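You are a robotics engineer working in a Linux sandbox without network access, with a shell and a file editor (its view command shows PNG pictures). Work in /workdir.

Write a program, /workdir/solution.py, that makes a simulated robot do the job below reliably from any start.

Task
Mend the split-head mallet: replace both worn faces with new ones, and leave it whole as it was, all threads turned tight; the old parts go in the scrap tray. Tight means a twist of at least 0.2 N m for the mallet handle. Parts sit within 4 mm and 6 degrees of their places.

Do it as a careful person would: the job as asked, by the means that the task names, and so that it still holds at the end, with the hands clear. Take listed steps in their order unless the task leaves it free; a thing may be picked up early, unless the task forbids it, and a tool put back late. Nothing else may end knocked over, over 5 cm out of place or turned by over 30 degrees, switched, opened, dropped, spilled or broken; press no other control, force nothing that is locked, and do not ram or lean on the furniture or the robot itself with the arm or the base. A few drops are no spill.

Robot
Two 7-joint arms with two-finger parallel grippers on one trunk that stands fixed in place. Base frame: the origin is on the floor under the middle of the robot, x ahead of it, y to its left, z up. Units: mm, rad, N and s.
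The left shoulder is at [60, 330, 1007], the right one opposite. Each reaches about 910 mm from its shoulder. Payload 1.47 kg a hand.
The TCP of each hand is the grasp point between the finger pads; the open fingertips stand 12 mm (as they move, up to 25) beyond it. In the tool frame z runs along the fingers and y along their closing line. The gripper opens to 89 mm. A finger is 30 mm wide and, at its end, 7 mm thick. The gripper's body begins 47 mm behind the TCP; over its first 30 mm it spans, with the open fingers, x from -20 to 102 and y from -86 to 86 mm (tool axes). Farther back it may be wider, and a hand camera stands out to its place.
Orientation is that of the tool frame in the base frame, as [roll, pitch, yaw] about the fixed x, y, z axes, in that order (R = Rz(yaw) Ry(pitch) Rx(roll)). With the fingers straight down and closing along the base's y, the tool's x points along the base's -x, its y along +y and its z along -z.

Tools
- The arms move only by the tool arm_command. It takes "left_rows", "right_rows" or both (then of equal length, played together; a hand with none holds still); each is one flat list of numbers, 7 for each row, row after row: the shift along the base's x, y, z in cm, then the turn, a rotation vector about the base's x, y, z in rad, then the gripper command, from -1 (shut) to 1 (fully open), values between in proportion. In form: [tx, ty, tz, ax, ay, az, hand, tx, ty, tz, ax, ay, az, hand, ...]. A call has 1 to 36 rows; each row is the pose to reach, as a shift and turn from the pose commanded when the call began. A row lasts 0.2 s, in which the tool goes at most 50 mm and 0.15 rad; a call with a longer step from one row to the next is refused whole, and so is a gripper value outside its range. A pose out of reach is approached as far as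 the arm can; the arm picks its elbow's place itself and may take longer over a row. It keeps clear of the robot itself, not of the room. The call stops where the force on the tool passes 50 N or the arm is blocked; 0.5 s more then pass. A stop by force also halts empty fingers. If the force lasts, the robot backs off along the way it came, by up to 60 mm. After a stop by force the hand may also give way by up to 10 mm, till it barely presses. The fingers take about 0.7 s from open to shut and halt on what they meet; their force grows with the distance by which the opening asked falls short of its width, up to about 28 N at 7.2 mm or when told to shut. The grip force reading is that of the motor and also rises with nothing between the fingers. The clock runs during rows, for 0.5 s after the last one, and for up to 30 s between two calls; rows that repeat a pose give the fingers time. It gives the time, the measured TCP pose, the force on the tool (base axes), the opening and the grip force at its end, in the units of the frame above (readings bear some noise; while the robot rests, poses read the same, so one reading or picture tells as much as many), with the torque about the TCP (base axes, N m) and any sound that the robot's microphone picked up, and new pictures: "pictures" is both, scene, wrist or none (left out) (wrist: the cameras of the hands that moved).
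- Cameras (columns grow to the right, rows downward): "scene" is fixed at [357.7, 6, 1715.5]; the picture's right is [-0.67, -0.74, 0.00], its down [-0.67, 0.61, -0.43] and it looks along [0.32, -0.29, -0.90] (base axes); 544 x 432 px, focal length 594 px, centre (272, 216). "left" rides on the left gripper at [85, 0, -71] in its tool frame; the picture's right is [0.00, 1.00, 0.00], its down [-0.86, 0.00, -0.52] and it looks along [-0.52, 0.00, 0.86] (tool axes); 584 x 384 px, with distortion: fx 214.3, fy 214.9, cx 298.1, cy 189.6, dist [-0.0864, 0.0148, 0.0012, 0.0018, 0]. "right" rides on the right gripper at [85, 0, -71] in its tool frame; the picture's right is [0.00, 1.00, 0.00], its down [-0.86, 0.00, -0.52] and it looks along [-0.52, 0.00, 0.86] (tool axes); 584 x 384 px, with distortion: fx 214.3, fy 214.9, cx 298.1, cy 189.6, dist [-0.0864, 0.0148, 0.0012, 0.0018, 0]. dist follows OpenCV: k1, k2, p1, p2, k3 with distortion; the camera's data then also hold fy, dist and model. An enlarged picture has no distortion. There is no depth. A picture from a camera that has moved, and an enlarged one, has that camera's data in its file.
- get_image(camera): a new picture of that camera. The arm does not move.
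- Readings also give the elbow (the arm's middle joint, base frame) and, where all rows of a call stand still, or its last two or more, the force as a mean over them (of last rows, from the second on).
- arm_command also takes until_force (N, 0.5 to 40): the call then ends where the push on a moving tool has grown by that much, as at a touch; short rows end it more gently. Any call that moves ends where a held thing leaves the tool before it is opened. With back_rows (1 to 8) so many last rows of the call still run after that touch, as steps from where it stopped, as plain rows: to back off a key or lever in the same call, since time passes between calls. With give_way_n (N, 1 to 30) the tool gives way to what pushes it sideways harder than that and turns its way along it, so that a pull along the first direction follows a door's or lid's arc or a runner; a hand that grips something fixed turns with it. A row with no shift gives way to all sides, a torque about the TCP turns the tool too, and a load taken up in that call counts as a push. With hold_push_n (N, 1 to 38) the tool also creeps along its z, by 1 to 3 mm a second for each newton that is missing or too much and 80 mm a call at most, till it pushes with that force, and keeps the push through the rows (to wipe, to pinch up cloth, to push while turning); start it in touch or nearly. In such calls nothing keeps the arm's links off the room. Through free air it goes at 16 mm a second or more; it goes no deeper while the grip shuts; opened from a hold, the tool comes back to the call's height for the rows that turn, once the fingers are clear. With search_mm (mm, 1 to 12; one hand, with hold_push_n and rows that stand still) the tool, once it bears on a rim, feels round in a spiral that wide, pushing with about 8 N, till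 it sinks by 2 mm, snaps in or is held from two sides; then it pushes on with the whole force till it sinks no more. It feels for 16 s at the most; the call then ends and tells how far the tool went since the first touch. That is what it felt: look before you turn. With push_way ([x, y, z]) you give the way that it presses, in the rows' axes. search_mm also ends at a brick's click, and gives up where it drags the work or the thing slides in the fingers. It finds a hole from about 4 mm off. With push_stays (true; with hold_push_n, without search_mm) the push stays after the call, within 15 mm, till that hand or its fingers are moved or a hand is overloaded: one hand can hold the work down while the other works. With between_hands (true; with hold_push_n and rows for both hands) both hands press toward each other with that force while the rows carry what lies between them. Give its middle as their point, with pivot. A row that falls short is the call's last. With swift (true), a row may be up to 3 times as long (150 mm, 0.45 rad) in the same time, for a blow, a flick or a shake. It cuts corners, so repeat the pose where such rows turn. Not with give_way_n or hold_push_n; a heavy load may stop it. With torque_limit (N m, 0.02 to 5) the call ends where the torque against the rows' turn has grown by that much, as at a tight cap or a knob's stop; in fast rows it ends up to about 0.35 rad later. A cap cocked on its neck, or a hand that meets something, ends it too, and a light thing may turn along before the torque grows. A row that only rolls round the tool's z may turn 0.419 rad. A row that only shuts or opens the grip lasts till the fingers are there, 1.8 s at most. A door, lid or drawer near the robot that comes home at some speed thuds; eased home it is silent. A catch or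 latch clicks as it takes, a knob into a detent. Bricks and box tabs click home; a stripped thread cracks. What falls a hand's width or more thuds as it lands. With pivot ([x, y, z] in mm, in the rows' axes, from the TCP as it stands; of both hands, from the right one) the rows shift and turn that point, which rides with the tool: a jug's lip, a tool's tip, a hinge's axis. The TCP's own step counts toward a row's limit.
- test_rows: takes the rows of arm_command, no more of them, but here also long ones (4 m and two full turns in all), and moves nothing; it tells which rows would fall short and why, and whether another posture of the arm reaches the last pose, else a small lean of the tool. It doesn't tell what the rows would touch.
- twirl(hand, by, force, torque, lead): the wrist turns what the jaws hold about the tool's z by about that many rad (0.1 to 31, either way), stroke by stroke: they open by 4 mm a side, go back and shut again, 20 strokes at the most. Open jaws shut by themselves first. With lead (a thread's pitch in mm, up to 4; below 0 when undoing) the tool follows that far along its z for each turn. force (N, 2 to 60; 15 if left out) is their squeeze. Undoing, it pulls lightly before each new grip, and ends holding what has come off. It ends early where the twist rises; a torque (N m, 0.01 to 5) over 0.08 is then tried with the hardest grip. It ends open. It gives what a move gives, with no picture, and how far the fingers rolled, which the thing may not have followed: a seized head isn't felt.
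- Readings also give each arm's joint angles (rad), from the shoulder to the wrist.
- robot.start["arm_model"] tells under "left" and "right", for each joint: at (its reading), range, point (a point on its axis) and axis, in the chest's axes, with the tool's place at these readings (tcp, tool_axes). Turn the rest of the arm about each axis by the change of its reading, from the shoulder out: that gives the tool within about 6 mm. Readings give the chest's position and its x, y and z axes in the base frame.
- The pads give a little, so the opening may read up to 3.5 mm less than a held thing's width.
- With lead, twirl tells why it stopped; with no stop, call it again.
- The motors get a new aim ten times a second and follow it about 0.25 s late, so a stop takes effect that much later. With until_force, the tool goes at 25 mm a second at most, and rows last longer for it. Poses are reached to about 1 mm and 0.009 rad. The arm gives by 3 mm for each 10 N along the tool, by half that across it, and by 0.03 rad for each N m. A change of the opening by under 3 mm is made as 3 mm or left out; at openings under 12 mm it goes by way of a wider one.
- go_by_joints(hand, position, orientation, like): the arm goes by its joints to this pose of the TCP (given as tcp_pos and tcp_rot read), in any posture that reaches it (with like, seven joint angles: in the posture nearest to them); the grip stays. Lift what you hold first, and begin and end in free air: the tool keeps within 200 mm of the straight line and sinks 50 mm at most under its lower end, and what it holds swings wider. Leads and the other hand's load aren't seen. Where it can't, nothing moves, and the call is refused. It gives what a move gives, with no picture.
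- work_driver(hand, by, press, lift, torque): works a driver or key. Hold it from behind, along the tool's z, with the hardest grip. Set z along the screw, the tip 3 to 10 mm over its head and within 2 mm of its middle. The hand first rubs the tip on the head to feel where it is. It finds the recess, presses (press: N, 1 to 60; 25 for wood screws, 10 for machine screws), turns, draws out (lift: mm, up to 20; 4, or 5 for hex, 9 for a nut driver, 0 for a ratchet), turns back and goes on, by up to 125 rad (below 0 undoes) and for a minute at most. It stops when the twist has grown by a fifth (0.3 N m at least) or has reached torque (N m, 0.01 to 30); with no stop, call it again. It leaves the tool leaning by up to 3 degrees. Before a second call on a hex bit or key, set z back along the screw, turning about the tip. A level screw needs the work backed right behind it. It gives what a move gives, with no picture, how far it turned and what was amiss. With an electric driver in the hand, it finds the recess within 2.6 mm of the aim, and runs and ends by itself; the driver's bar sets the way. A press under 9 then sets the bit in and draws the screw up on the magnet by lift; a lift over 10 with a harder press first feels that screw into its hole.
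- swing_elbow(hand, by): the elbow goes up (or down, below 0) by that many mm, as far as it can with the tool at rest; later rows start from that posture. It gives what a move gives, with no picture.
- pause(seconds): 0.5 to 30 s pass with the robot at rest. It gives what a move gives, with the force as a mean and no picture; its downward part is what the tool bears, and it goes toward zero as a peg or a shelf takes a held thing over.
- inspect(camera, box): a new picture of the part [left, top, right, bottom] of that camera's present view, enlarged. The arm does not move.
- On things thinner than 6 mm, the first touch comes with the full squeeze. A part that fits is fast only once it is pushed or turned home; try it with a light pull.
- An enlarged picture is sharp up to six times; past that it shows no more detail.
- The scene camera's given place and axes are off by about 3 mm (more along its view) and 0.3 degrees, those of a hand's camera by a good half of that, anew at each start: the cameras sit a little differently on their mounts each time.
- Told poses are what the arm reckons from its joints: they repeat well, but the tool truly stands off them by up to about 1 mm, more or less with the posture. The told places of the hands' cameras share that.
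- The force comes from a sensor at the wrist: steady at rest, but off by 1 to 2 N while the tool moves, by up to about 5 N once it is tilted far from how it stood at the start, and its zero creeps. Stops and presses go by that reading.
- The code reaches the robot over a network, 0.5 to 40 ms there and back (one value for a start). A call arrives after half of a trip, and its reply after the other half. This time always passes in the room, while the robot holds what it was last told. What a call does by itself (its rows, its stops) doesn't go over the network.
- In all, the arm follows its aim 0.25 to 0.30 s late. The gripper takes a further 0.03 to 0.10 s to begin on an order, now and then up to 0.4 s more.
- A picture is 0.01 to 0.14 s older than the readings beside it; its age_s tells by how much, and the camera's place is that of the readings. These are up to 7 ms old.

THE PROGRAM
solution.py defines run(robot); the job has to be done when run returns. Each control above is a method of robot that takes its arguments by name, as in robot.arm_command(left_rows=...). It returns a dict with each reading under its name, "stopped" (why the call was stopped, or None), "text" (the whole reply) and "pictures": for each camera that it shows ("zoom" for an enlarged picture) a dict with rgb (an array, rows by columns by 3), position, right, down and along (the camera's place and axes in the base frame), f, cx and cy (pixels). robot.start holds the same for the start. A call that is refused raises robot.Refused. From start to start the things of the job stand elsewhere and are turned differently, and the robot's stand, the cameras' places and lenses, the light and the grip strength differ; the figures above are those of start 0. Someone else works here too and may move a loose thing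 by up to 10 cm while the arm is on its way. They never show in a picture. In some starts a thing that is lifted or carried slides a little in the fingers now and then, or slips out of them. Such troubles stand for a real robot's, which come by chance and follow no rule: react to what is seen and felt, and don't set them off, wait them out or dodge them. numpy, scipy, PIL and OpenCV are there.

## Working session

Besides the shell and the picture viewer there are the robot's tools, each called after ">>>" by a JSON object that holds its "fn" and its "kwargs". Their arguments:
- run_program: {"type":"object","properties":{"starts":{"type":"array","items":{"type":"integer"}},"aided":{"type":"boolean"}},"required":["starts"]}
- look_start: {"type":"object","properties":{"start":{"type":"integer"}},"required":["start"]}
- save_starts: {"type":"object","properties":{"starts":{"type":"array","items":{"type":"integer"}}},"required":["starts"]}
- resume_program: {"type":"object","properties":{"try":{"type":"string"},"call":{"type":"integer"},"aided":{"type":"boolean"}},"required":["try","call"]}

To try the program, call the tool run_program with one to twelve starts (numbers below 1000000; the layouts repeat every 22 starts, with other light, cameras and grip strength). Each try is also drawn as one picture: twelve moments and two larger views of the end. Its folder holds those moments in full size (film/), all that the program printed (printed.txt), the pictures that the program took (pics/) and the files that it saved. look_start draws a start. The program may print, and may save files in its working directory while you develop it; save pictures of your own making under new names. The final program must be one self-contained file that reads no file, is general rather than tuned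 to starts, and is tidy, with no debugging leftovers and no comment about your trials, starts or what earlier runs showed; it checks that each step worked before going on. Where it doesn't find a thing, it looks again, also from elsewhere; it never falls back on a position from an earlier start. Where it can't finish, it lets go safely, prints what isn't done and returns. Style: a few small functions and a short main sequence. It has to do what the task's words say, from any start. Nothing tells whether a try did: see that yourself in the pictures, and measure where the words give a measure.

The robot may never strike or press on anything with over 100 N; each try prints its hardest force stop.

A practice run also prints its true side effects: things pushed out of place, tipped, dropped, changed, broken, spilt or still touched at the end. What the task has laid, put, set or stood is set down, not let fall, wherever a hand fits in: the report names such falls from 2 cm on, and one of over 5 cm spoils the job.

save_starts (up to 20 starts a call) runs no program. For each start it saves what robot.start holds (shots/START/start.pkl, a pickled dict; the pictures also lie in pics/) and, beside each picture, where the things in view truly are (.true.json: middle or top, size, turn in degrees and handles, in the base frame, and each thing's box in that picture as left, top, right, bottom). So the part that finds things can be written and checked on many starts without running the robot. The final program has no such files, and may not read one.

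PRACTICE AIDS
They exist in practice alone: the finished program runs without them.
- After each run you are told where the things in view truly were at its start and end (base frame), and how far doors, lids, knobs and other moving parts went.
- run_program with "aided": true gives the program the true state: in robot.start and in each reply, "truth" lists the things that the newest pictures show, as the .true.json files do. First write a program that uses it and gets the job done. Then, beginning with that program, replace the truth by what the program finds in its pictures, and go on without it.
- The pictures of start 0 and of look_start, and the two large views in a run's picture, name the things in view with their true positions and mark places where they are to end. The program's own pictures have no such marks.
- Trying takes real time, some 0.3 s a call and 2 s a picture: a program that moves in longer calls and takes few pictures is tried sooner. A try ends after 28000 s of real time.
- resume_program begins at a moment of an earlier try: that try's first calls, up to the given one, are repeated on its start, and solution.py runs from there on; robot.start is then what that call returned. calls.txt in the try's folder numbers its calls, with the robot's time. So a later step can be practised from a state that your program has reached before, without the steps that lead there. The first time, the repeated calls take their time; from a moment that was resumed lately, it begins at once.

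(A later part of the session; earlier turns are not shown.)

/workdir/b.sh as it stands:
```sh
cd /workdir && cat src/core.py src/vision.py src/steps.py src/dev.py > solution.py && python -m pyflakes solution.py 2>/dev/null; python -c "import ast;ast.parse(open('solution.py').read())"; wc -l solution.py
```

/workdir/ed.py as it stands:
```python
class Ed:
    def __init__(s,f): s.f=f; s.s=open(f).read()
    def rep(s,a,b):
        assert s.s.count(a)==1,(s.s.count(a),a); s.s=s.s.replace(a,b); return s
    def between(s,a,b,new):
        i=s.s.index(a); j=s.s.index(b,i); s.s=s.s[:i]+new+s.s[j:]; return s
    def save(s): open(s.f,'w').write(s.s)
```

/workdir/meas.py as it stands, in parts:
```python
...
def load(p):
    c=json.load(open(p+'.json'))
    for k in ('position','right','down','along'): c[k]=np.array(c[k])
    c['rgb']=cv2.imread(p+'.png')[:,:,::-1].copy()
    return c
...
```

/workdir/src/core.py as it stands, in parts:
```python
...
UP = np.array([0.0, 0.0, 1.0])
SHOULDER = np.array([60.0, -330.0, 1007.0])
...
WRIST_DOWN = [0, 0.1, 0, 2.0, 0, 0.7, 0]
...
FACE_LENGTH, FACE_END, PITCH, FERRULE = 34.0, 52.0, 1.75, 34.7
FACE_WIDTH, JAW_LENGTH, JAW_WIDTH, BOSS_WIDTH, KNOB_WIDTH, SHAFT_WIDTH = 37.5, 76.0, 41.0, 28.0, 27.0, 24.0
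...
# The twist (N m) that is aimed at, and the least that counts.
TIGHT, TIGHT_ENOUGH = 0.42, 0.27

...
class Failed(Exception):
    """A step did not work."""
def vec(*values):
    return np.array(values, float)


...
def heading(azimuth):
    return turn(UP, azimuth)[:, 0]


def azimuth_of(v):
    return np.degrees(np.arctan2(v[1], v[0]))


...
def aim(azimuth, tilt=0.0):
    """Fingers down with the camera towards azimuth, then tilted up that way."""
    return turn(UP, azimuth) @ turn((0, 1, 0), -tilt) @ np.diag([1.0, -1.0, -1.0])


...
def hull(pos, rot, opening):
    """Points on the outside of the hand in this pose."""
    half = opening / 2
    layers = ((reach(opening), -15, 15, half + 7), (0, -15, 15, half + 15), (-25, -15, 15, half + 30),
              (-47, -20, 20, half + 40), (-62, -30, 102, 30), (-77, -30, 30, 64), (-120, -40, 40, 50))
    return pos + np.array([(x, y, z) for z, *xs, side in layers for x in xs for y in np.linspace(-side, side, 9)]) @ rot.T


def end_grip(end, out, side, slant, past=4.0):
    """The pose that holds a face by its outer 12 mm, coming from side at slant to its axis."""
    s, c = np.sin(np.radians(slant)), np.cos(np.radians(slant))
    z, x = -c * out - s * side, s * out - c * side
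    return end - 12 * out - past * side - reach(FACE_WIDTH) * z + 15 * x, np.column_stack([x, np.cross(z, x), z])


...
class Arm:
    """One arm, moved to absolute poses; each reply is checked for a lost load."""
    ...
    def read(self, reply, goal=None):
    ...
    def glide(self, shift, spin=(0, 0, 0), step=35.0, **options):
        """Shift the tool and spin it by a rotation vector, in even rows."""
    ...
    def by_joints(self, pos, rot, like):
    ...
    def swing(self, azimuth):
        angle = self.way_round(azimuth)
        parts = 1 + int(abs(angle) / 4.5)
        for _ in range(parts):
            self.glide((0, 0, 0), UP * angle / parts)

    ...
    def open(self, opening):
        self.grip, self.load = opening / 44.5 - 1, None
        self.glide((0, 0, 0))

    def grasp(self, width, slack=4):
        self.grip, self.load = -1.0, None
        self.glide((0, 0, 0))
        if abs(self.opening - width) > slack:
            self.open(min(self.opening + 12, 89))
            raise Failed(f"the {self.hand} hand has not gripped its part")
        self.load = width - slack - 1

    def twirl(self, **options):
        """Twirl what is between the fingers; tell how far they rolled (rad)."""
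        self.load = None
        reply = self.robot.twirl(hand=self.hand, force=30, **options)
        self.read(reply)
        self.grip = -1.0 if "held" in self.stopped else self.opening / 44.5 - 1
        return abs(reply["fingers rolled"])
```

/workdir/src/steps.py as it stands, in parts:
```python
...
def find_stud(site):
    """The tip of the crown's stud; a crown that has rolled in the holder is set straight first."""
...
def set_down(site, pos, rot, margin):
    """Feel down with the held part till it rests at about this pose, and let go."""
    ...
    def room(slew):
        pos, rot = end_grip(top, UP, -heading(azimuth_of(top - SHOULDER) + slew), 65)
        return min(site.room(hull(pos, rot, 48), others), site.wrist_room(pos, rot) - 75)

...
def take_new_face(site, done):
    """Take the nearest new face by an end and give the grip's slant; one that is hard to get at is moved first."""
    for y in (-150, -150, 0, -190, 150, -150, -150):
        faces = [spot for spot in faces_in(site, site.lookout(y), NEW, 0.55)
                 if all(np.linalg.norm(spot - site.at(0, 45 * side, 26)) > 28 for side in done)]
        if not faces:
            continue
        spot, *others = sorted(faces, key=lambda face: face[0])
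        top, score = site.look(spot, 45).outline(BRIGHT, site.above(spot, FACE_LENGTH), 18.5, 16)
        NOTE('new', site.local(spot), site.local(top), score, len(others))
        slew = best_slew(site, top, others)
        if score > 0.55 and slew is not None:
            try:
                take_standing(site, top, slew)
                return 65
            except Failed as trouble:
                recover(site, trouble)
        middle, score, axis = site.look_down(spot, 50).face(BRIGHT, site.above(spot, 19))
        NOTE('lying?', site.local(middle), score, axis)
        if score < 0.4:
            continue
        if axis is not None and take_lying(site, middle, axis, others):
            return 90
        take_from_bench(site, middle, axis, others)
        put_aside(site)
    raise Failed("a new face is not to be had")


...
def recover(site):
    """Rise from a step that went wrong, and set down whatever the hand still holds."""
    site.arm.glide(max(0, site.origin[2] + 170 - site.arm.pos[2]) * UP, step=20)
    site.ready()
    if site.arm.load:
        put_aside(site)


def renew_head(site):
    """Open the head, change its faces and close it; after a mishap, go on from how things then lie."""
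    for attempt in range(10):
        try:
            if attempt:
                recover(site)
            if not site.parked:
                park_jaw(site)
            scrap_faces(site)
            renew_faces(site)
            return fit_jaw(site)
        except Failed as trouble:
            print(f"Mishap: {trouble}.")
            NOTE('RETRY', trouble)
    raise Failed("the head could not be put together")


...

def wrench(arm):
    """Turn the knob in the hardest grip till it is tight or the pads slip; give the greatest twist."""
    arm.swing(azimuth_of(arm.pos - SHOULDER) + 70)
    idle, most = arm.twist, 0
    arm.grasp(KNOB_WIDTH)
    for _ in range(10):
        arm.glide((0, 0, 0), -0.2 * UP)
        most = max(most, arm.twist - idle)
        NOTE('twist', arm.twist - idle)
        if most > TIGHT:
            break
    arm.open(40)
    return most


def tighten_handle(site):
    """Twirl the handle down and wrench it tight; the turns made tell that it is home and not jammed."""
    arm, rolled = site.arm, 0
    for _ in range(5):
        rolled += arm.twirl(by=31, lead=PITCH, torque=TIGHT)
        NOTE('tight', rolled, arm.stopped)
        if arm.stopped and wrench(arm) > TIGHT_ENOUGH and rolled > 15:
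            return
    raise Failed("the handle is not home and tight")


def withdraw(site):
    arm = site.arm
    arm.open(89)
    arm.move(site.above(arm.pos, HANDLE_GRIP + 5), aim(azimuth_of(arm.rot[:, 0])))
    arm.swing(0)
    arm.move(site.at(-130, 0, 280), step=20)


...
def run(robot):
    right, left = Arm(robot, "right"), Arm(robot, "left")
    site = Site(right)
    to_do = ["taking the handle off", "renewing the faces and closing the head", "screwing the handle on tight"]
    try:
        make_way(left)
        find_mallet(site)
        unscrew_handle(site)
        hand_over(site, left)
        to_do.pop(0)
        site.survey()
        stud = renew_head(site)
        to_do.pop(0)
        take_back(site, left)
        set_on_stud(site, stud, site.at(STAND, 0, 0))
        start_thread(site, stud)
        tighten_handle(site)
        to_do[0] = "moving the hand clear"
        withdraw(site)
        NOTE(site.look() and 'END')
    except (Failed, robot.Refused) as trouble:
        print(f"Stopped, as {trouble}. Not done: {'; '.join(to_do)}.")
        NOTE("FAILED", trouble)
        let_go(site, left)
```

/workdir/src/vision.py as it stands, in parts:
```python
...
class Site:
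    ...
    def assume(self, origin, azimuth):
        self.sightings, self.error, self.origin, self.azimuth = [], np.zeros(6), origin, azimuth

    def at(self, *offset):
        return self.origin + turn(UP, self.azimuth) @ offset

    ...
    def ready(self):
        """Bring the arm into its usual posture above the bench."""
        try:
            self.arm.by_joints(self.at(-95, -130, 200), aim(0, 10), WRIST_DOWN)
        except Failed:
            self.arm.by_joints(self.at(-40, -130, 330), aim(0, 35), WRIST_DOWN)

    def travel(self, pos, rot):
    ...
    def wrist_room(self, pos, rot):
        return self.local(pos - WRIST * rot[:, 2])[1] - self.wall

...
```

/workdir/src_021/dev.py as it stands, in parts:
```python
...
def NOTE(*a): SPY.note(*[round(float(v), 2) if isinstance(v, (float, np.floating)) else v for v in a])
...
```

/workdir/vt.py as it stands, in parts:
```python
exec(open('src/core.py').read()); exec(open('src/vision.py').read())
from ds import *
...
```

```bash
cd /workdir && python - <<'E'
from ed import Ed
e=Ed('src/steps.py')
e.rep('''                recover(site, trouble)
''','''                print(f"Mishap: {trouble}.")
                recover(site)
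''')
e.save()
e=Ed('src/vision.py')
e.rep('''        try:
            self.arm.by_joints(self.at(-95, -130, 200), aim(0, 10), WRIST_DOWN)
        except Failed:
''','''        load = self.arm.load
        try:
            self.arm.by_joints(self.at(-95, -130, 200), aim(0, 10), WRIST_DOWN)
        except Failed:
            if self.arm.load != load:
                raise
''')
e.save()
E
sh b.sh
cat > e3.py <<'E'
from vt import *
import re,pickle,json
import vt
lay=pickle.load(open('pics/lay.pkl','rb')); sv={}
for f in sorted(glob.glob('runs/0[23]*/log.txt')):
    L=int(f.split('start')[1].split('/')[0])%22
    m=re.findall(r'# approach (-\d+) (-\d+) (\d+) (\S+)',open(f).read())
    if m: sv[L]=[int(v) for v in m[0][:3]]
G={'NOTE':lambda *a:None}; exec(open('src/core.py').read()+open('src/vision.py').read()+open('src/steps.py').read(),G)
site=G['Site'].__new__(G['Site']); site.tray=None
for L in range(22):
    My,F=lay[L]; site.assume(vec(705,My,740),0)
    site.wall,site.edge,site.foot=sv.get(L,(-364,-200,90)); F=sorted(F); out=[]
    for i,(x,y) in enumerate(F):
        top=vec(x,y,774); others=[vec(*F[1],766)] if i==0 else []
        s=G['best_slew'](site,top,others)
        if s is None: out.append(f"({x-705:.0f},{y-My:.0f}) None"); continue
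        pos,rot=end_grip(top,UP,-heading(azimuth_of(top-SHOULDER)+s),65)
        out.append(f"({x-705:.0f},{y-My:.0f}) {s} hull {site.room(hull(pos,rot,48),others):.0f} wrist {site.wrist_room(pos,rot):.0f}@{(pos-250*rot[:,2])[0]:.0f}")
    print(L,My,*out,sep='  ')
E
python e3.py
```

```text
1057 solution.py
0  -230.0  (-59,-119) 16 hull 17 wrist 187@415  (24,-118) 12 hull 20 wrist 203@495
1  -180.0  (-62,-143) 12 hull 39 wrist 170@411  (40,-268) 10 hull 33 wrist 96@507
2  -230.0  (-83,-105) 24 hull 17 wrist 164@404  (37,-182) 12 hull 40 wrist 161@505
3  -230.0  (-97,-175) 12 hull 60 wrist 172@371  (21,-136) 12 hull 31 wrist 191@491
4  -230.0  (-88,-293) 10 hull 15 wrist 109@382  (29,-142) 12 hull 35 wrist 187@498
5  -130.0  (-42,-108) 12 hull 15 wrist 172@440  (-5,-224) 12 hull 61 wrist 99@465
6  -130.0  (-110,-184) 12 hull 78 wrist 124@364  (135,-311) -18 hull 16 wrist 158@626
7  -230.0  (-125,-104) 14 hull 15 wrist 204@349  (27,-256) 12 hull 45 wrist 112@494
8  -130.0  (-70,-125) 12 hull 30 wrist 161@410  (114,-314) -14 hull 9 wrist 142@599
9  -230.0  (-30,-182) 12 hull 63 wrist 164@438  (20,-321) -30 hull 11 wrist 221@567
10  -130.0  (9,-152) 12 hull 48 wrist 146@485  (126,-256) 8 hull 13 wrist 92@593
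11  -180.0  (-83,-134) 12 hull 32 wrist 175@391  (0,-162) 12 hull 51 wrist 158@471
12  -130.0  (-117,-262) 8 hull 36 wrist 97@350  (-59,-163) 12 hull 58 wrist 137@417
13  -130.0  (-82,-108) 12 hull 17 wrist 170@401  (-34,-189) 12 hull 77 wrist 121@439
14  -130.0  (18,-106) 12 hull 16 wrist 176@499  (30,-277) 6 hull 23 wrist 89@497
15  -130.0  (-42,-275) 6 hull 25 wrist 93@425  (98,-299) -8 hull 6 wrist 128@574
16  -130.0  (54,-238) 12 hull 38 wrist 90@524  (130,-253) 10 hull 11 wrist 87@598
17  -130.0  (-91,-229) 12 hull 56 wrist 97@379  (35,-278) -8 hull 35 wrist 145@510
18  -130.0  (-104,-231) 12 hull 56 wrist 98@366  (-48,-97) 20 hull 15 wrist 150@450
19  -180.0  (-83,-88) 36 hull 8 wrist 116@446  (12,-163) 12 hull 52 wrist 156@483
20  -130.0  (-63,-80) 36 hull 12 wrist 108@482  (27,-156) 12 hull 51 wrist 143@503
21  -230.0  (-22,-236) 12 hull 34 wrist 129@445  (46,-269) 12 hull 32 wrist 102@513
```

```bash
cd /workdir && for s in 145 157; do grep -n "start_thread\|tighten\|withdraw\|# tight\|# twist\|# stud" runs/033_start$s/log.txt | tail -28 | sed 's/ q \[.*\]//; s/run>//' | cut -c1-170; done; ls runs/033_start145 runs/033_start145/pics | tail -8
```

```text
268:# tight 16.23 
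269:226 599s r tighten_handle>twirl [704.9, -129.1, 980.3] az2 F [-0.1, 0.3, 0.0] o 39.9 the twist at the wrist rose to the torque asked for
270:# tight 22.55 the twist at the wrist rose to the torque asked for
271:227 602s r tighten_handle>wrench>swing [704.5, -129.5, 980.4] az88 F [-0.5, -0.2, 0.0] o 39.9 
272:228 603s r tighten_handle>wrench>grasp [704.8, -129.6, 980.7] az88 F [-0.3, 0.0, 0.2] o 26.4 
273:229 604s r tighten_handle>wrench [704.7, -129.7, 980.8] az77 F [-0.4, -0.4, 0.1] o 26.4 
274:# twist 0.31
275:230 605s r tighten_handle>wrench [704.8, -129.3, 980.7] az65 F [0.1, -0.1, -0.2] o 26.1 
276:# twist 0.36
277:231 606s r tighten_handle>wrench [704.8, -129.3, 980.6] az54 F [0.0, -0.3, 0.1] o 26.4 
278:# twist 0.39
279:232 607s r tighten_handle>wrench [704.8, -129.4, 980.4] az42 F [0.0, -0.2, -0.1] o 26.1 
280:# twist 0.3
281:233 608s r tighten_handle>wrench [704.8, -129.2, 980.3] az31 F [-0.4, 0.1, 0.0] o 26.4 
282:# twist 0.39
283:234 609s r tighten_handle>wrench [705.1, -129.5, 980.0] az19 F [-0.4, 0.2, 0.2] o 26.1 
284:# twist 0.24
285:235 611s r tighten_handle>wrench [705.3, -129.4, 979.9] az8 F [-0.1, 0.1, 0.0] o 26.4 
286:# twist 0.32
287:236 612s r tighten_handle>wrench [704.8, -128.9, 980.4] az-4 F [0.5, 0.4, -1.1] o 26.1 
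288:# twist 0.18
289:237 613s r tighten_handle>wrench [705.3, -129.4, 980.5] az-15 F [-0.1, -1.2, -0.8] o 26.4 
290:# twist 0.42
291:238 614s r tighten_handle>wrench>open [704.6, -129.1, 981.8] az-16 F [-0.5, 0.3, 0.1] o 40.3 
292:239 616s r withdraw>open [704.6, -129.3, 980.7] az-16 F [-0.2, 0.3, 0.1] o 88.4 
293:240 617s r withdraw>move [704.9, -129.2, 988.1] az-16 F [-0.5, 0.0, 0.5] o 88.4 
294:241 618s r withdraw>swing [704.8, -129.1, 986.6] az0 F [-0.2, 0.0, -0.1] o 88.4 
295:242 620s r withdraw>move [575.6, -129.9, 1018.3] az0 F [-0.1, 0.3, -0.1] o 88.4 
266:# tight 21.61 the twist at the wrist rose to the torque asked for
267:223 584s r tighten_handle>wrench>swing [706.0, -229.5, 979.5] az79 F [-0.5, 0.6, 0.0] o 40.0 
268:224 585s r tighten_handle>wrench>grasp [705.9, -229.4, 979.3] az79 F [-0.7, 0.8, 0.3] o 26.0 
269:225 586s r tighten_handle>wrench [706.0, -229.4, 979.2] az68 F [-0.4, 0.8, 0.1] o 26.0 
270:# twist 0.26
271:226 587s r tighten_handle>wrench [706.0, -229.4, 979.2] az56 F [-0.4, 0.5, 0.1] o 26.0 
272:# twist 0.34
273:227 588s r tighten_handle>wrench [706.1, -229.4, 979.1] az45 F [-0.2, 0.4, 0.1] o 26.0 
274:# twist 0.39
275:228 589s r tighten_handle>wrench [705.8, -229.7, 979.0] az33 F [-0.4, 0.8, 0.1] o 26.4 
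276:# twist 0.35
277:229 590s r tighten_handle>wrench [705.9, -229.7, 978.8] az22 F [-0.4, 0.3, 0.1] o 26.0 
278:# twist 0.27
279:230 591s r tighten_handle>wrench [706.0, -229.8, 978.7] az11 F [-0.3, 0.4, 0.1] o 26.0 
280:# twist 0.42
281:231 593s r tighten_handle>wrench [706.0, -230.0, 978.6] az-1 F [-0.7, 0.2, 0.1] o 26.0 
282:# twist 0.22
283:232 594s r tighten_handle>wrench [706.1, -230.2, 978.7] az-12 F [-0.7, 0.6, -0.5] o 26.0 
284:# twist 0.3
285:233 596s r tighten_handle>wrench [706.1, -229.4, 979.1] az-24 F [-0.5, 0.3, -0.6] o 26.0 
286:# twist 0.35
287:234 596s r tighten_handle>wrench [705.8, -229.4, 979.5] az-35 F [-0.6, 0.3, -0.7] o 26.0 
288:# twist 0.22
289:235 598s r tighten_handle>wrench>open [705.9, -229.7, 978.8] az-36 F [-0.5, 0.7, 0.2] o 40.0 
290:236 599s r withdraw>open [705.9, -229.7, 978.9] az-36 F [-0.5, 0.6, 0.2] o 88.4 
291:237 600s r withdraw>move [705.3, -229.7, 987.7] az-36 F [-0.6, 0.6, -0.1] o 88.4 
292:238 602s r withdraw>swing [705.3, -229.5, 988.0] az0 F [-0.5, 0.6, 0.2] o 88.4 
293:239 604s r withdraw>move [573.0, -230.0, 1020.3] az0 F [-0.3, 0.7, 0.2] o 88.4 
218_zoom.json
218_zoom.png
238_zoom.json
238_zoom.png
242_zoom.json
242_zoom.png
272_right.json
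272_right.png
```

```bash
cd /workdir && python - <<'E'
from ed import Ed
e=Ed('src/steps.py')
e.rep('''def withdraw(site):''','''def set_upright(site):
    """Pinch the knob across the head, in case the mallet has rolled in its holder."""
    site.arm.swing(site.azimuth - 90)
    site.arm.grasp(KNOB_WIDTH)
    site.arm.open(40)


def withdraw(site):''')
e.rep('''        to_do[0] = "moving the hand clear"
''','''        to_do[0] = "setting the mallet upright and moving the hand clear"
        set_upright(site)
''')
e.save()
E
cat > src/x8.py <<'E'

_ts = take_standing; _laid = []
def take_standing(site, top, slew):
    _ts(site, top, slew)
    if len(_laid) < 2 and not (_laid and _laid[-1] == 'wait'):
        import random
        x, y, az = random.uniform(-130, -50), random.uniform(-230, -130), random.uniform(-100, 100)
        pos, rot = end_grip(site.at(x, y, 19) + 17 * heading(az), heading(az), UP, 65)
        NOTE('LAY', x, y, az); _laid.append(1)
        set_down(site, pos, rot, 20)
        raise Failed('laid down for the test')
E
cat src/core.py src/vision.py src/steps.py src/dev.py src/x8.py > solution.py
```

```text
(no output)
```

>>> {"fn": "run_program", "kwargs": {"starts": [144,147,149,150,142,146]}}

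```text
start 144: the program ran to its end; ended at 676 s after 296 calls; force stops 0; side effects: none; picture: runs/034_start144/film.png
truly, at the start (base frame, mm): new face middle [646.0, -293.0, 757.0], turned -85.0 degrees; new face middle [588.0, -392.0, 757.0], turned -125.0 degrees; mallet jaw middle [705.0, -130.0, 793.0], turned -90.0 degrees; mallet handle middle [705.0, -130.0, 917.0], turned -90.0 degrees; worn face middle [705.0, -95.0, 776.0], turned -177.0 degrees; worn face middle [705.0, -165.0, 776.0], turned -165.0 degrees; scrap top [696.0, 58.0, 744.0], turned -125.0 degrees
truly, at the end (base frame, mm): new face middle [704.0, -166.0, 775.0], turned 178.0 degrees; new face middle [706.0, -94.0, 776.0], turned -2.0 degrees; mallet jaw middle [705.0, -130.0, 793.0], turned -92.0 degrees; mallet handle middle [705.0, -130.0, 917.0], turned 12.0 degrees; worn face middle [680.0, 32.0, 763.0], turned -35.0 degrees; worn face middle [707.0, 75.0, 763.0], turned -34.0 degrees; scrap top [696.0, 58.0, 744.0], turned -125.0 degrees; mallet crown middle [705.0, -130.0, 787.0], turned -92.0 degrees; mallet leaflet middle [837.0, -173.0, 890.0], turned -90.0 degrees; nail set middle [684.0, 216.0, 756.0], turned -90.0 degrees; scrap tray middle [696.0, 58.0, 753.0], turned -125.0 degrees; green curved claw hammer middle [690.0, 314.0, 751.0], turned -90.0 degrees; yellow tack hammer middle [678.0, 448.0, 748.0], turned -90.0 degrees; hammer peg middle [622.0, 561.0, 782.0], turned -90.0 degrees; hammer peg middle [664.0, 561.0, 782.0], turned -90.0 degrees; hammer peg middle [706.0, 561.0, 782.0], turned -90.0 degrees
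Mishap: the right arm did not get to [ 608. -364.  879.] stopped in row 10 (right hand): the arm was blocked; the commanded pose is now the measured one.
Mishap: laid down for the test.

start 147: the program ran to its end; ended at 764 s after 336 calls; force stops 0; side effects: none; picture: runs/034_start147/film.png
truly, at the start (base frame, mm): new face middle [803.0, -429.0, 757.0], turned 45.0 degrees; new face middle [663.0, -405.0, 757.0], turned -19.0 degrees; mallet jaw middle [705.0, -130.0, 793.0], turned -90.0 degrees; mallet handle middle [705.0, -130.0, 917.0], turned -90.0 degrees; worn face middle [705.0, -95.0, 776.0], turned -177.0 degrees; worn face middle [705.0, -165.0, 776.0], turned -165.0 degrees; scrap top [608.0, 60.0, 744.0], turned -90.0 degrees; scrap tray middle [608.0, 60.0, 753.0], turned -90.0 degrees
truly, at the end (base frame, mm): new face middle [704.0, -166.0, 775.0], turned -2.0 degrees; new face middle [706.0, -95.0, 775.0], turned 178.0 degrees; mallet jaw middle [705.0, -131.0, 792.0], turned -92.0 degrees; mallet handle middle [705.0, -130.0, 916.0], turned -33.0 degrees; worn face middle [607.0, 28.0, 763.0], turned 1.0 degrees; worn face middle [610.0, 74.0, 763.0], turned 1.0 degrees; scrap top [608.0, 60.0, 744.0], turned -90.0 degrees; mallet crown middle [705.0, -130.0, 787.0], turned -92.0 degrees; nail set middle [684.0, 216.0, 756.0], turned -90.0 degrees; mallet leaflet middle [843.0, -173.0, 890.0], turned -90.0 degrees; scrap tray middle [608.0, 60.0, 753.0], turned -90.0 degrees; green curved claw hammer middle [690.0, 314.0, 751.0], turned -90.0 degrees; yellow tack hammer middle [678.0, 448.0, 748.0], turned -90.0 degrees; hammer peg middle [622.0, 561.0, 782.0], turned -90.0 degrees; hammer peg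 middle [664.0, 561.0, 782.0], turned -90.0 degrees; hammer peg middle [706.0, 561.0, 782.0], turned -90.0 degrees
Mishap: the right hand has lost its part.
Mishap: laid down for the test.
Mishap: laid down for the test.

start 149: the program ran to its end; ended at 789 s after 347 calls; force stops 0; side effects: none; picture: runs/034_start149/film.png
truly, at the start (base frame, mm): new face middle [614.0, -359.0, 757.0], turned -70.0 degrees; new face middle [740.0, -408.0, 757.0], turned -11.0 degrees; mallet jaw middle [705.0, -130.0, 793.0], turned -90.0 degrees; mallet handle middle [705.0, -130.0, 917.0], turned -90.0 degrees; worn face middle [705.0, -95.0, 776.0], turned -177.0 degrees; worn face middle [705.0, -165.0, 776.0], turned -165.0 degrees; scrap top [679.0, 42.0, 744.0], turned -66.0 degrees
truly, at the end (base frame, mm): new face middle [706.0, -95.0, 775.0], turned -2.0 degrees; new face middle [704.0, -166.0, 775.0], turned -2.0 degrees; mallet jaw middle [705.0, -131.0, 792.0], turned -92.0 degrees; mallet handle middle [705.0, -130.0, 916.0], turned -48.0 degrees; worn face middle [692.0, 11.0, 763.0], turned 25.0 degrees; worn face middle [673.0, 55.0, 763.0], turned 24.0 degrees; scrap top [679.0, 42.0, 744.0], turned -66.0 degrees; mallet crown middle [705.0, -130.0, 787.0], turned -92.0 degrees; mallet leaflet middle [836.0, -154.0, 890.0], turned -90.0 degrees; nail set middle [684.0, 216.0, 756.0], turned -90.0 degrees; scrap tray middle [679.0, 42.0, 753.0], turned -66.0 degrees; green curved claw hammer middle [690.0, 314.0, 751.0], turned -90.0 degrees; yellow tack hammer middle [678.0, 448.0, 748.0], turned -90.0 degrees; hammer peg middle [622.0, 561.0, 782.0], turned -90.0 degrees; hammer peg middle [664.0, 561.0, 782.0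], turned -90.0 degrees; hammer peg middle [706.0, 561.0, 782.0], turned -90.0 degrees
Mishap: the right hand has lost its part.
Mishap: laid down for the test.
Mishap: the right hand has lost its part.
Mishap: laid down for the test.

start 150: the program ran to its end; ended at 777 s after 370 calls; force stops 0; side effects: none; picture: runs/034_start150/film.png
truly, at the start (base frame, mm): new face middle [601.0, -361.0, 757.0], turned -149.0 degrees; new face middle [657.0, -227.0, 757.0], turned 148.0 degrees; mallet jaw middle [705.0, -130.0, 793.0], turned -90.0 degrees; mallet handle middle [705.0, -130.0, 917.0], turned -90.0 degrees; worn face middle [705.0, -95.0, 776.0], turned -177.0 degrees; worn face middle [705.0, -165.0, 776.0], turned -165.0 degrees; scrap top [632.0, 62.0, 744.0], turned -106.0 degrees; scrap tray middle [632.0, 62.0, 753.0], turned -106.0 degrees
truly, at the end (base frame, mm): new face middle [706.0, -94.0, 775.0], turned -1.0 degrees; new face middle [704.0, -165.0, 775.0], turned -1.0 degrees; mallet jaw middle [705.0, -130.0, 792.0], turned -91.0 degrees; mallet handle middle [705.0, -130.0, 916.0], turned -35.0 degrees; worn face middle [625.0, 32.0, 763.0], turned -16.0 degrees; worn face middle [642.0, 79.0, 763.0], turned -14.0 degrees; scrap top [632.0, 62.0, 744.0], turned -106.0 degrees; mallet crown middle [705.0, -130.0, 787.0], turned -91.0 degrees; mallet leaflet middle [822.0, -100.0, 890.0], turned -90.0 degrees; nail set middle [684.0, 216.0, 756.0], turned -90.0 degrees; scrap tray middle [632.0, 62.0, 753.0], turned -106.0 degrees; green curved claw hammer middle [690.0, 314.0, 751.0], turned -90.0 degrees; yellow tack hammer middle [678.0, 448.0, 748.0], turned -90.0 degrees; hammer peg middle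 [622.0, 561.0, 782.0], turned -90.0 degrees; hammer peg middle [664.0, 561.0, 782.0], turned -90.0 degrees; hammer peg middle [706.0, 561.0, 782.0], turned -90.0 degrees
Mishap: laid down for the test.
Mishap: the right hand has not gripped its part.
Mishap: the right hand has lost its part.
Mishap: the right hand has lost its part.

start 142: the program ran to its end; ended at 707 s after 319 calls; force stops 0; side effects: none; picture: runs/034_start142/film.png
truly, at the start (base frame, mm): new face middle [714.0, -282.0, 757.0], turned 149.0 degrees; new face middle [831.0, -386.0, 757.0], turned -103.0 degrees; mallet jaw middle [705.0, -130.0, 793.0], turned -90.0 degrees; mallet handle middle [705.0, -130.0, 917.0], turned -90.0 degrees; worn face middle [705.0, -95.0, 776.0], turned -177.0 degrees; worn face middle [705.0, -165.0, 776.0], turned -165.0 degrees; scrap top [670.0, 94.0, 744.0], turned -92.0 degrees
truly, at the end (base frame, mm): new face middle [706.0, -95.0, 775.0], turned -2.0 degrees; new face middle [704.0, -166.0, 775.0], turned 178.0 degrees; mallet jaw middle [705.0, -130.0, 792.0], turned -92.0 degrees; mallet handle middle [705.0, -130.0, 916.0], turned -56.0 degrees; worn face middle [669.0, 61.0, 763.0], turned 0.0 degrees; worn face middle [672.0, 109.0, 763.0], turned -1.0 degrees; scrap top [670.0, 94.0, 744.0], turned -92.0 degrees; mallet crown middle [705.0, -130.0, 787.0], turned -92.0 degrees; mallet leaflet middle [840.0, -120.0, 890.0], turned -88.0 degrees; nail set middle [684.0, 216.0, 756.0], turned -90.0 degrees; scrap tray middle [670.0, 94.0, 753.0], turned -92.0 degrees; green curved claw hammer middle [690.0, 314.0, 751.0], turned -90.0 degrees; yellow tack hammer middle [678.0, 448.0, 748.0], turned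 -90.0 degrees; hammer peg middle [622.0, 561.0, 782.0], turned -90.0 degrees; hammer peg middle [664.0, 561.0, 782.0], turned -90.0 degrees; hammer peg middle [706.0, 561.0, 782.0], turned -90.0 degrees
Mishap: laid down for the test.
Mishap: laid down for the test.

start 146: the program ran to its end; ended at 906 s after 443 calls; force stops 0; side effects: none; picture: runs/034_start146/film.png
truly, at the start (base frame, mm): new face middle [723.0, -236.0, 757.0], turned 57.0 degrees; new face middle [735.0, -407.0, 757.0], turned 164.0 degrees; mallet jaw middle [705.0, -130.0, 793.0], turned -90.0 degrees; mallet handle middle [705.0, -130.0, 917.0], turned -90.0 degrees; worn face middle [705.0, -95.0, 776.0], turned -177.0 degrees; worn face middle [705.0, -165.0, 776.0], turned -165.0 degrees; scrap top [626.0, 18.0, 744.0], turned -97.0 degrees
truly, at the end (base frame, mm): new face middle [706.0, -94.0, 775.0], turned 179.0 degrees; new face middle [704.0, -165.0, 775.0], turned 179.0 degrees; mallet jaw middle [705.0, -130.0, 792.0], turned -91.0 degrees; mallet handle middle [705.0, -130.0, 916.0], turned -78.0 degrees; worn face middle [622.0, -14.0, 763.0], turned -5.0 degrees; worn face middle [637.0, 31.0, 763.0], turned 174.0 degrees; scrap top [626.0, 18.0, 744.0], turned -97.0 degrees; mallet crown middle [705.0, -130.0, 787.0], turned -91.0 degrees; nail set middle [684.0, 216.0, 756.0], turned -90.0 degrees; mallet leaflet middle [847.0, -131.0, 890.0], turned -90.0 degrees; scrap tray middle [626.0, 18.0, 753.0], turned -97.0 degrees; green curved claw hammer middle [690.0, 314.0, 751.0], turned -90.0 degrees; yellow tack hammer middle [678.0, 448.0, 748.0], turned -90.0 degrees; hammer peg middle [622.0, 561.0, 782.0], turned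 -90.0 degrees; hammer peg middle [664.0, 561.0, 782.0], turned -90.0 degrees; hammer peg middle [706.0, 561.0, 782.0], turned -90.0 degrees
Mishap: laid down for the test.
Mishap: the right hand has lost its part.
Mishap: laid down for the test.
Mishap: the right hand has lost its part.
Mishap: the right hand has lost its part.
```

```bash
cd /workdir && for s in 144 147 150 146; do echo == $s; grep "# tight\|# twist" runs/034_start$s/log.txt | cut -c1-16 | tr '\n' ' '; echo; grep "set_upright\|END\|get_image" runs/034_start$s/log.txt | tail -5 | sed 's/ q \[.*\]//; s/run>//' | cut -c1-200; done; grep -B6 -A1 "blocked" runs/034_start144/log.txt | sed 's/run>//' | cut -c1-210 | head -12
python - <<'E'
import json
for s in (144,147,150,146):
    R=[json.loads(l) for l in open(f'/workdir/runs/034_start{s}/calls.jsonl')]
    print(s,[(r['by'][-2] if r['by'][-1]=='glide' else r['by'][-1],r['right_moment'][2],r['right_opening']) for r in R if 'right_moment' in r and ('set_upright' in r['by'] or 'wrench' in r['by'])][-7:])
E
```

```text
== 144
# tight 16.23  # tight 21.31 th # twist 0.24 # twist 0.39 # twist 0.24 # twist 0.44 
288 666s r set_upright>swing [706.0, -130.9, 984.0] az-90 F [0.2, 0.2, 0.3] o 40.0 
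289 667s r set_upright>grasp [705.6, -130.2, 982.6] az-90 F [-0.4, 0.5, 0.0] o 26.0 
290 668s r set_upright>open [705.6, -130.2, 982.6] az-90 F [-0.2, 0.4, 0.0] o 40.0 
296 get_image r look
# END
== 147
# tight 16.23  # tight 21.75 th # twist 0.39 # twist 0.24 # twist 0.33 # twist 0.39 # twist 0.38 # twist 0.22 # twist 0.37 # twist 0.43 
328 752s r set_upright>swing [705.6, -130.8, 981.4] az-90 F [0.2, 0.3, 0.1] o 40.0 
329 754s r set_upright>grasp [705.5, -130.9, 979.9] az-90 F [0.1, 0.5, -1.8] o 25.9 
330 755s r set_upright>open [704.3, -130.7, 981.1] az-90 F [0.1, 0.7, 0.1] o 40.0 
336 get_image r look
# END
== 150
# tight 16.23  # tight 21.28 th # twist 0.26 # twist 0.42 # twist 0.27 # twist 0.29 # twist 0.36 # twist 0.34 # twist 0.28 # twist 0.26 # twist 0.32 # twist 0.41 
362 767s r set_upright>swing [704.7, -129.4, 981.3] az-90 F [1.0, -0.1, -0.8] o 40.0 
363 768s r set_upright>grasp [705.0, -129.4, 981.3] az-90 F [1.7, 0.0, -0.9] o 26.0 
364 769s r set_upright>open [705.1, -129.4, 981.1] az-90 F [1.2, -0.1, -0.9] o 40.0 
370 get_image r look
# END
== 146
# tight 16.23  # tight 26.21 th # twist 0.24 # twist 0.39 # twist 0.23 # twist 0.34 # twist 0.24 # twist 0.41 # twist 0.24 # twist 0.42 
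435 896s r set_upright>swing [705.4, -131.3, 977.2] az-90 F [-0.3, 0.0, 0.3] o 39.6 
436 897s r set_upright>grasp [705.4, -131.2, 977.1] az-90 F [-0.4, 0.1, 0.0] o 25.5 
437 898s r set_upright>open [705.4, -131.2, 977.1] az-90 F [-0.3, 0.0, -0.1] o 39.6 
443 get_image r look
# END
120 316s r renew_head>renew_faces>take_new_face>take_standing>take_standing>move [575.6, -392.0, 785.5] az2 F [0.2, 0.3, -1.0] o 48.4 q [-0.2, 0.4, -0.0, 2.5, 2.9, 0.8, -3.0] 
121 318s r renew_head>renew_faces>take_new_face>take_standing>take_standing>grasp [575.5, -392.3, 785.4] az2 F [0.1, 0.3, -0.3] o 37.6 q [-0.2, 0.4, -0.0, 2.5, 2.9, 0.8, -3.1] 
122 320s r renew_head>renew_faces>take_new_face>take_standing>take_standing>move [576.2, -391.4, 885.8] az2 F [0.0, 0.5, -0.8] o 37.6 q [-0.1, 0.1, -0.0, 2.5, 2.8, 0.5, -2.9] 
123 321s r renew_head>renew_faces>take_new_face>take_standing>take_standing>move [575.8, -391.4, 955.8] az2 F [-0.1, 0.3, -0.8] o 37.6 q [-0.1, -0.1, -0.0, 2.4, 2.7, 0.3, -2.8] 
124 325s r renew_head>renew_faces>take_new_face>take_standing>take_standing>ready>by_joints [610.6, -259.0, 939.7] az0 F [0.1, 0.5, -1.0] o 37.6 q [0.1, 0.2, 0.0, 1.9, -0.0, 0.8, 0.2] 
# LAY -109.17 -208.64 -63.19
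125 328s r renew_head>renew_faces>take_new_face>take_standing>set_down>travel>move [609.9, -349.3, 885.6] az-58 F [-0.4, 0.6, -0.7] o 37.6 q [-0.1, 0.5, -0.1, 1.5, 0.4, 1.4, 0.7]  arm was blocked; the commanded
126 329s r renew_head>renew_faces>take_new_face>recover [609.5, -347.3, 907.4] az-58 F [-0.8, 0.9, -0.9] o 37.6 q [-0.1, 0.5, -0.1, 1.5, 0.4, 1.4, 0.7] mething outside); the commanded pose is now the measured o
144 [('wrench', 0.39, 26.4), ('wrench', 0.24, 26.4), ('wrench', 0.44, 26.4), ('open', 0.0, 40.0), ('swing', 0.0, 40.0), ('grasp', 0.01, 26.0), ('open', 0.0, 40.0)]
147 [('wrench', 0.21, 25.9), ('wrench', 0.36, 25.9), ('wrench', 0.42, 25.9), ('open', -0.01, 40.0), ('swing', 0.0, 40.0), ('grasp', 0.01, 25.9), ('open', 0.0, 40.0)]
150 [('wrench', 0.26, 26.0), ('wrench', 0.32, 26.0), ('wrench', 0.41, 26.0), ('open', 0.0, 40.0), ('swing', 0.01, 40.0), ('grasp', -0.02, 26.0), ('open', 0.0, 40.0)]
146 [('wrench', 0.44, 26.0), ('wrench', 0.27, 26.0), ('wrench', 0.45, 26.0), ('open', 0.02, 39.6), ('swing', 0.02, 39.6), ('grasp', 0.01, 25.5), ('open', 0.02, 39.6)]
```

```bash
cd /workdir && cat src/x7.py; cut -c1-200 runs/032_start149/log.txt | sed 's/ q \[.*\]//; s/run>//' | tail -40; cat runs/032_start149/printed.txt | cut -c1-300 | tail -20; ls runs | tr '\n' ' ' | cut -c1-2500
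```

```text
def run(robot):
    arm = Arm(robot, "right"); arm.grip = arm.opening / 44.5 - 1
    arm.swing(azimuth_of(arm.pos - SHOULDER) + 110)
    arm.grasp(KNOB_WIDTH); a0 = azimuth_of(arm.rot[:, 0]); out = []
    for k in range(12):
        r = robot.arm_command(right_rows=[0, 0, 0, 0, 0, -0.07, -1, 0, 0, 0, 0, 0, -0.14, -1]); arm.read(r)
        out.append(f"{a0 - azimuth_of(arm.rot[:, 0]):.0f}:{r['right_moment'][2]:.2f}")
        if abs(r['right_moment'][2]) > 0.6: break
    print(*out)
    arm.open(60)
8:0.17 16:0.18 23:0.19 31:0.25 39:0.25 47:0.35 55:0.40 63:0.39 71:0.28 79:0.37 87:0.42 96:0.31
003_start0 004_start0 005_start0 006_start5 007_start5 008_start5 009_start5 010_start5 011_start20 011_start3 011_start6 011_start9 012_start20 012_start3 012_start6 012_start9 013_start6 014_start22 014_start23 014_start24 014_start26 014_start29 014_start30 014_start32 014_start34 014_start36 014_start37 014_start38 014_start43 015_start45 015_start48 015_start56 015_start58 016_start58 017_start48 018_start44 018_start46 018_start49 018_start51 018_start52 018_start54 018_start55 018_start57 018_start59 018_start60 019_start54 020_start54 021_start62 021_start63 021_start64 021_start70 021_start72 021_start73 021_start74 021_start75 021_start76 021_start80 021_start81 021_start82 022_start63 022_start66 022_start71 022_start77 022_start80 022_start84 023_start66 024_start88 024_start89 024_start90 024_start94 024_start96 024_start97 025_start100 025_start101 025_start102 025_start94 025_start98 025_start99 026_start103 026_start104 026_start105 026_start106 026_start107 026_start108 027_start109 027_start110 027_start111 027_start112 027_start113 027_start114 027_start115 027_start119 028_start116 028_start117 028_start118 028_start119 028_start120 028_start121 028_start122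 028_start123 029_start124 029_start125 029_start126 029_start127 029_start128 029_start129 029_start130 029_start131 030_start132 030_start133 030_start134 030_start135 030_start136 030_start137 030_start138 030_start139 031_start140 031_start141 031_start142 031_start143 031_start144 031_start145 031_start146 031_start147 031_start148 031_start149 031_start150 031_start151 032_start149 033_start145 033_start148 033_start153 033_start155 033_start157 033_start158 033_start161 033_start164 033_start166 033_start168 033_start171 033_start172 034_start142 034_start144 034_start146 034_start147 034_start149 034_start150 cut: runs/032_start149/log.txt: No such file or directory
```

```bash
cd /workdir && grep -n "wrench" runs/034_start144/log.txt | head -3 | cut -c1-100; grep -n "twirl" runs/034_start144/calls.txt | tail -3 | cut -c1-200; cat > src/x9.py <<'E'

def run(robot):
    arm = Arm(robot, "right"); arm.grip = arm.opening / 44.5 - 1
    def tr():
        T = robot.get_image(camera='scene')['truth'] + robot.get_image(camera='right')['truth']
        g = lambda n: next((t for t in T if n in t['name']), None)
        h, j = g('handle'), g('jaw')
        return f"y{h['yaw']:.0f}/z{h['centre'][2]:.1f}" + (f"/j{j['yaw']:.0f},{j['centre'][2]:.1f}" if j else '')
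    print(tr())
    for rep in range(2):
        arm.swing(azimuth_of(arm.pos - SHOULDER) + 70)
        arm.grasp(KNOB_WIDTH); a0 = azimuth_of(arm.rot[:, 0]); out = [tr()]
        for k in range(10):
            arm.glide((0, 0, 0), -0.2 * UP); t = arm.twist
            out.append(f"{a0 - azimuth_of(arm.rot[:, 0]):.0f}:{t:.2f}:{tr()}")
        arm.open(40); print(*out, tr())
E
cat src/core.py src/x9.py > solution.py
```

```text
337:281 656s r run>tighten_handle>wrench>swing [705.3, -131.0, 983.5] az87 F [-0.3, 0.2, 0.0] o 40.4
338:282 657s r run>tighten_handle>wrench>grasp [704.7, -130.2, 982.9] az87 F [-0.2, 1.0, -0.1] o 26.
339:283 658s r run>tighten_handle>wrench [704.7, -130.6, 982.8] az76 F [-0.4, 0.2, -0.4] o 26.4 q [0
28:28 172.4 s twirl
279:279 617.1 s twirl
280:280 652.4 s twirl
```

>>> {"fn": "resume_program", "kwargs": {"try": "034_start144", "call": 280, "aided": true}}

```text
start 144: the program ran to its end; ended at 688 s after 76 calls; force stops 0; side effects: none; picture: runs/035_start144/film.png
truly, at the start (base frame, mm): new face middle [646.0, -293.0, 757.0], turned -85.0 degrees; new face middle [588.0, -392.0, 757.0], turned -125.0 degrees; mallet jaw middle [705.0, -130.0, 793.0], turned -90.0 degrees; mallet handle middle [705.0, -130.0, 917.0], turned -90.0 degrees; worn face middle [705.0, -95.0, 776.0], turned -177.0 degrees; worn face middle [705.0, -165.0, 776.0], turned -165.0 degrees; scrap top [696.0, 58.0, 744.0], turned -125.0 degrees
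truly, at the end (base frame, mm): new face middle [704.0, -165.0, 775.0], turned 178.0 degrees; new face middle [706.0, -93.0, 775.0], turned -2.0 degrees; mallet jaw middle [705.0, -129.0, 792.0], turned -92.0 degrees; mallet handle middle [705.0, -130.0, 916.0], turned -57.0 degrees; worn face middle [680.0, 32.0, 763.0], turned -35.0 degrees; worn face middle [707.0, 75.0, 763.0], turned -34.0 degrees; scrap top [696.0, 58.0, 744.0], turned -125.0 degrees; mallet leaflet middle [837.0, -173.0, 890.0], turned -90.0 degrees; mallet crown middle [705.0, -130.0, 787.0], turned -92.0 degrees; scrap tray middle [696.0, 58.0, 753.0], turned -125.0 degrees; nail set middle [684.0, 216.0, 756.0], turned -90.0 degrees; green curved claw hammer middle [690.0, 314.0, 751.0], turned -90.0 degrees; yellow tack hammer middle [678.0, 448.0, 748.0], turned -90.0 degrees; hammer peg middle [622.0, 561.0, 782.0], turned -90.0 degrees; hammer peg middle [664.0, 561.0, 782.0], turned -90.0 degrees; hammer peg middle [706.0, 561.0, 782.0], turned -90.0 degrees
y20/z917.0/j-92,793.0
y20/z917.0/j-92,793.0 11:0.16:y18/z917.0/j-92,793.0 22:0.45:y13/z917.0/j-93,793.0 34:0.29:y12/z917.0/j-93,793.0 45:0.36:y10/z917.0/j-93,793.0 56:0.40:y2/z917.0/j-93,793.0 68:0.28:y-3/z917.0/j-93,793.0 80:0.29:y-5/z917.0/j-93,793.0 91:0.35:y-13/z917.0/j-93,793.0 102:0.38:y-20/z917.0/j-93,793.0 114:0.24:y-20/z917.0/j-93,793.0 y-19/z916.0/j-92,792.0
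y-19/z916.0/j-92,792.0 11:0.27:y-26/z916.0/j-92,792.0 22:0.34:y-36/z916.0/j-92,792.0 34:0.43:y-44/z916.0/j-92,792.0 46:0.31:y-47/z916.0/j-92,792.0 57:0.31:y-47/z916.0/j-92,792.0 68:0.39:y-53/z916.0/j-92,792.0 80:0.25:y-53/z916.0/j-92,792.0 91:0.41:y-56/z916.0/j-92,792.0 103:0.27:y-56/z916.0/j-92,792.0 114:0.45:y-58/z916.0/j-92,792.0 y-57/z916.0/j-92,792.0
```

```bash
cd /workdir && python - <<'E'
from ed import Ed
e=Ed('src/steps.py')
e.between('def wrench(','def set_upright(','''def wrench(arm):
    """One long stroke in the hardest grip, whose pads slip on a tight knob; give the mean twist."""
    arm.swing(azimuth_of(arm.pos - SHOULDER) + 70)
    idle, twists = arm.twist, []
    arm.grasp(KNOB_WIDTH)
    for _ in range(10):
        arm.glide((0, 0, 0), -0.2 * UP)
        twists.append(arm.twist - idle)
    NOTE('twist', np.array(twists), np.mean(twists))
    arm.open(40)
    return np.mean(twists)


def tighten_handle(site):
    """Twirl the handle down and wrench it tight; the turns made tell that it is home and not jammed."""
    arm, rolled = site.arm, 0
    for _ in range(5):
        rolled += arm.twirl(by=31, lead=PITCH, torque=TIGHT)
        NOTE('tight', rolled, arm.stopped)
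        if arm.stopped:
            twists = [wrench(arm) for _ in range(4)]
            if twists[-1] > TIGHT_ENOUGH and rolled > 15:
                return
    raise Failed("the handle is not home and tight")


''')
e.save()
Ed('src/core.py').rep('0.42, 0.27','0.42, 0.23').save()
E
cat > src/x8.py <<'E'

def renew_head(site): return find_stud(site)[0]
_w = wrench
def wrench(arm):
    def tr():
        T = SPY.r.get_image(camera='scene')['truth'] + SPY.r.get_image(camera='right')['truth']
        h = next((t for t in T if 'handle' in t['name']), None)
        return f"{h['yaw']:.0f}"
    a = tr(); m = _w(arm); print(f"{a}>{tr()} {m:.2f}", end='; ')
    return m
E
cat src/core.py src/vision.py src/steps.py src/dev.py src/x8.py > solution.py
```

```text
(no output)
```

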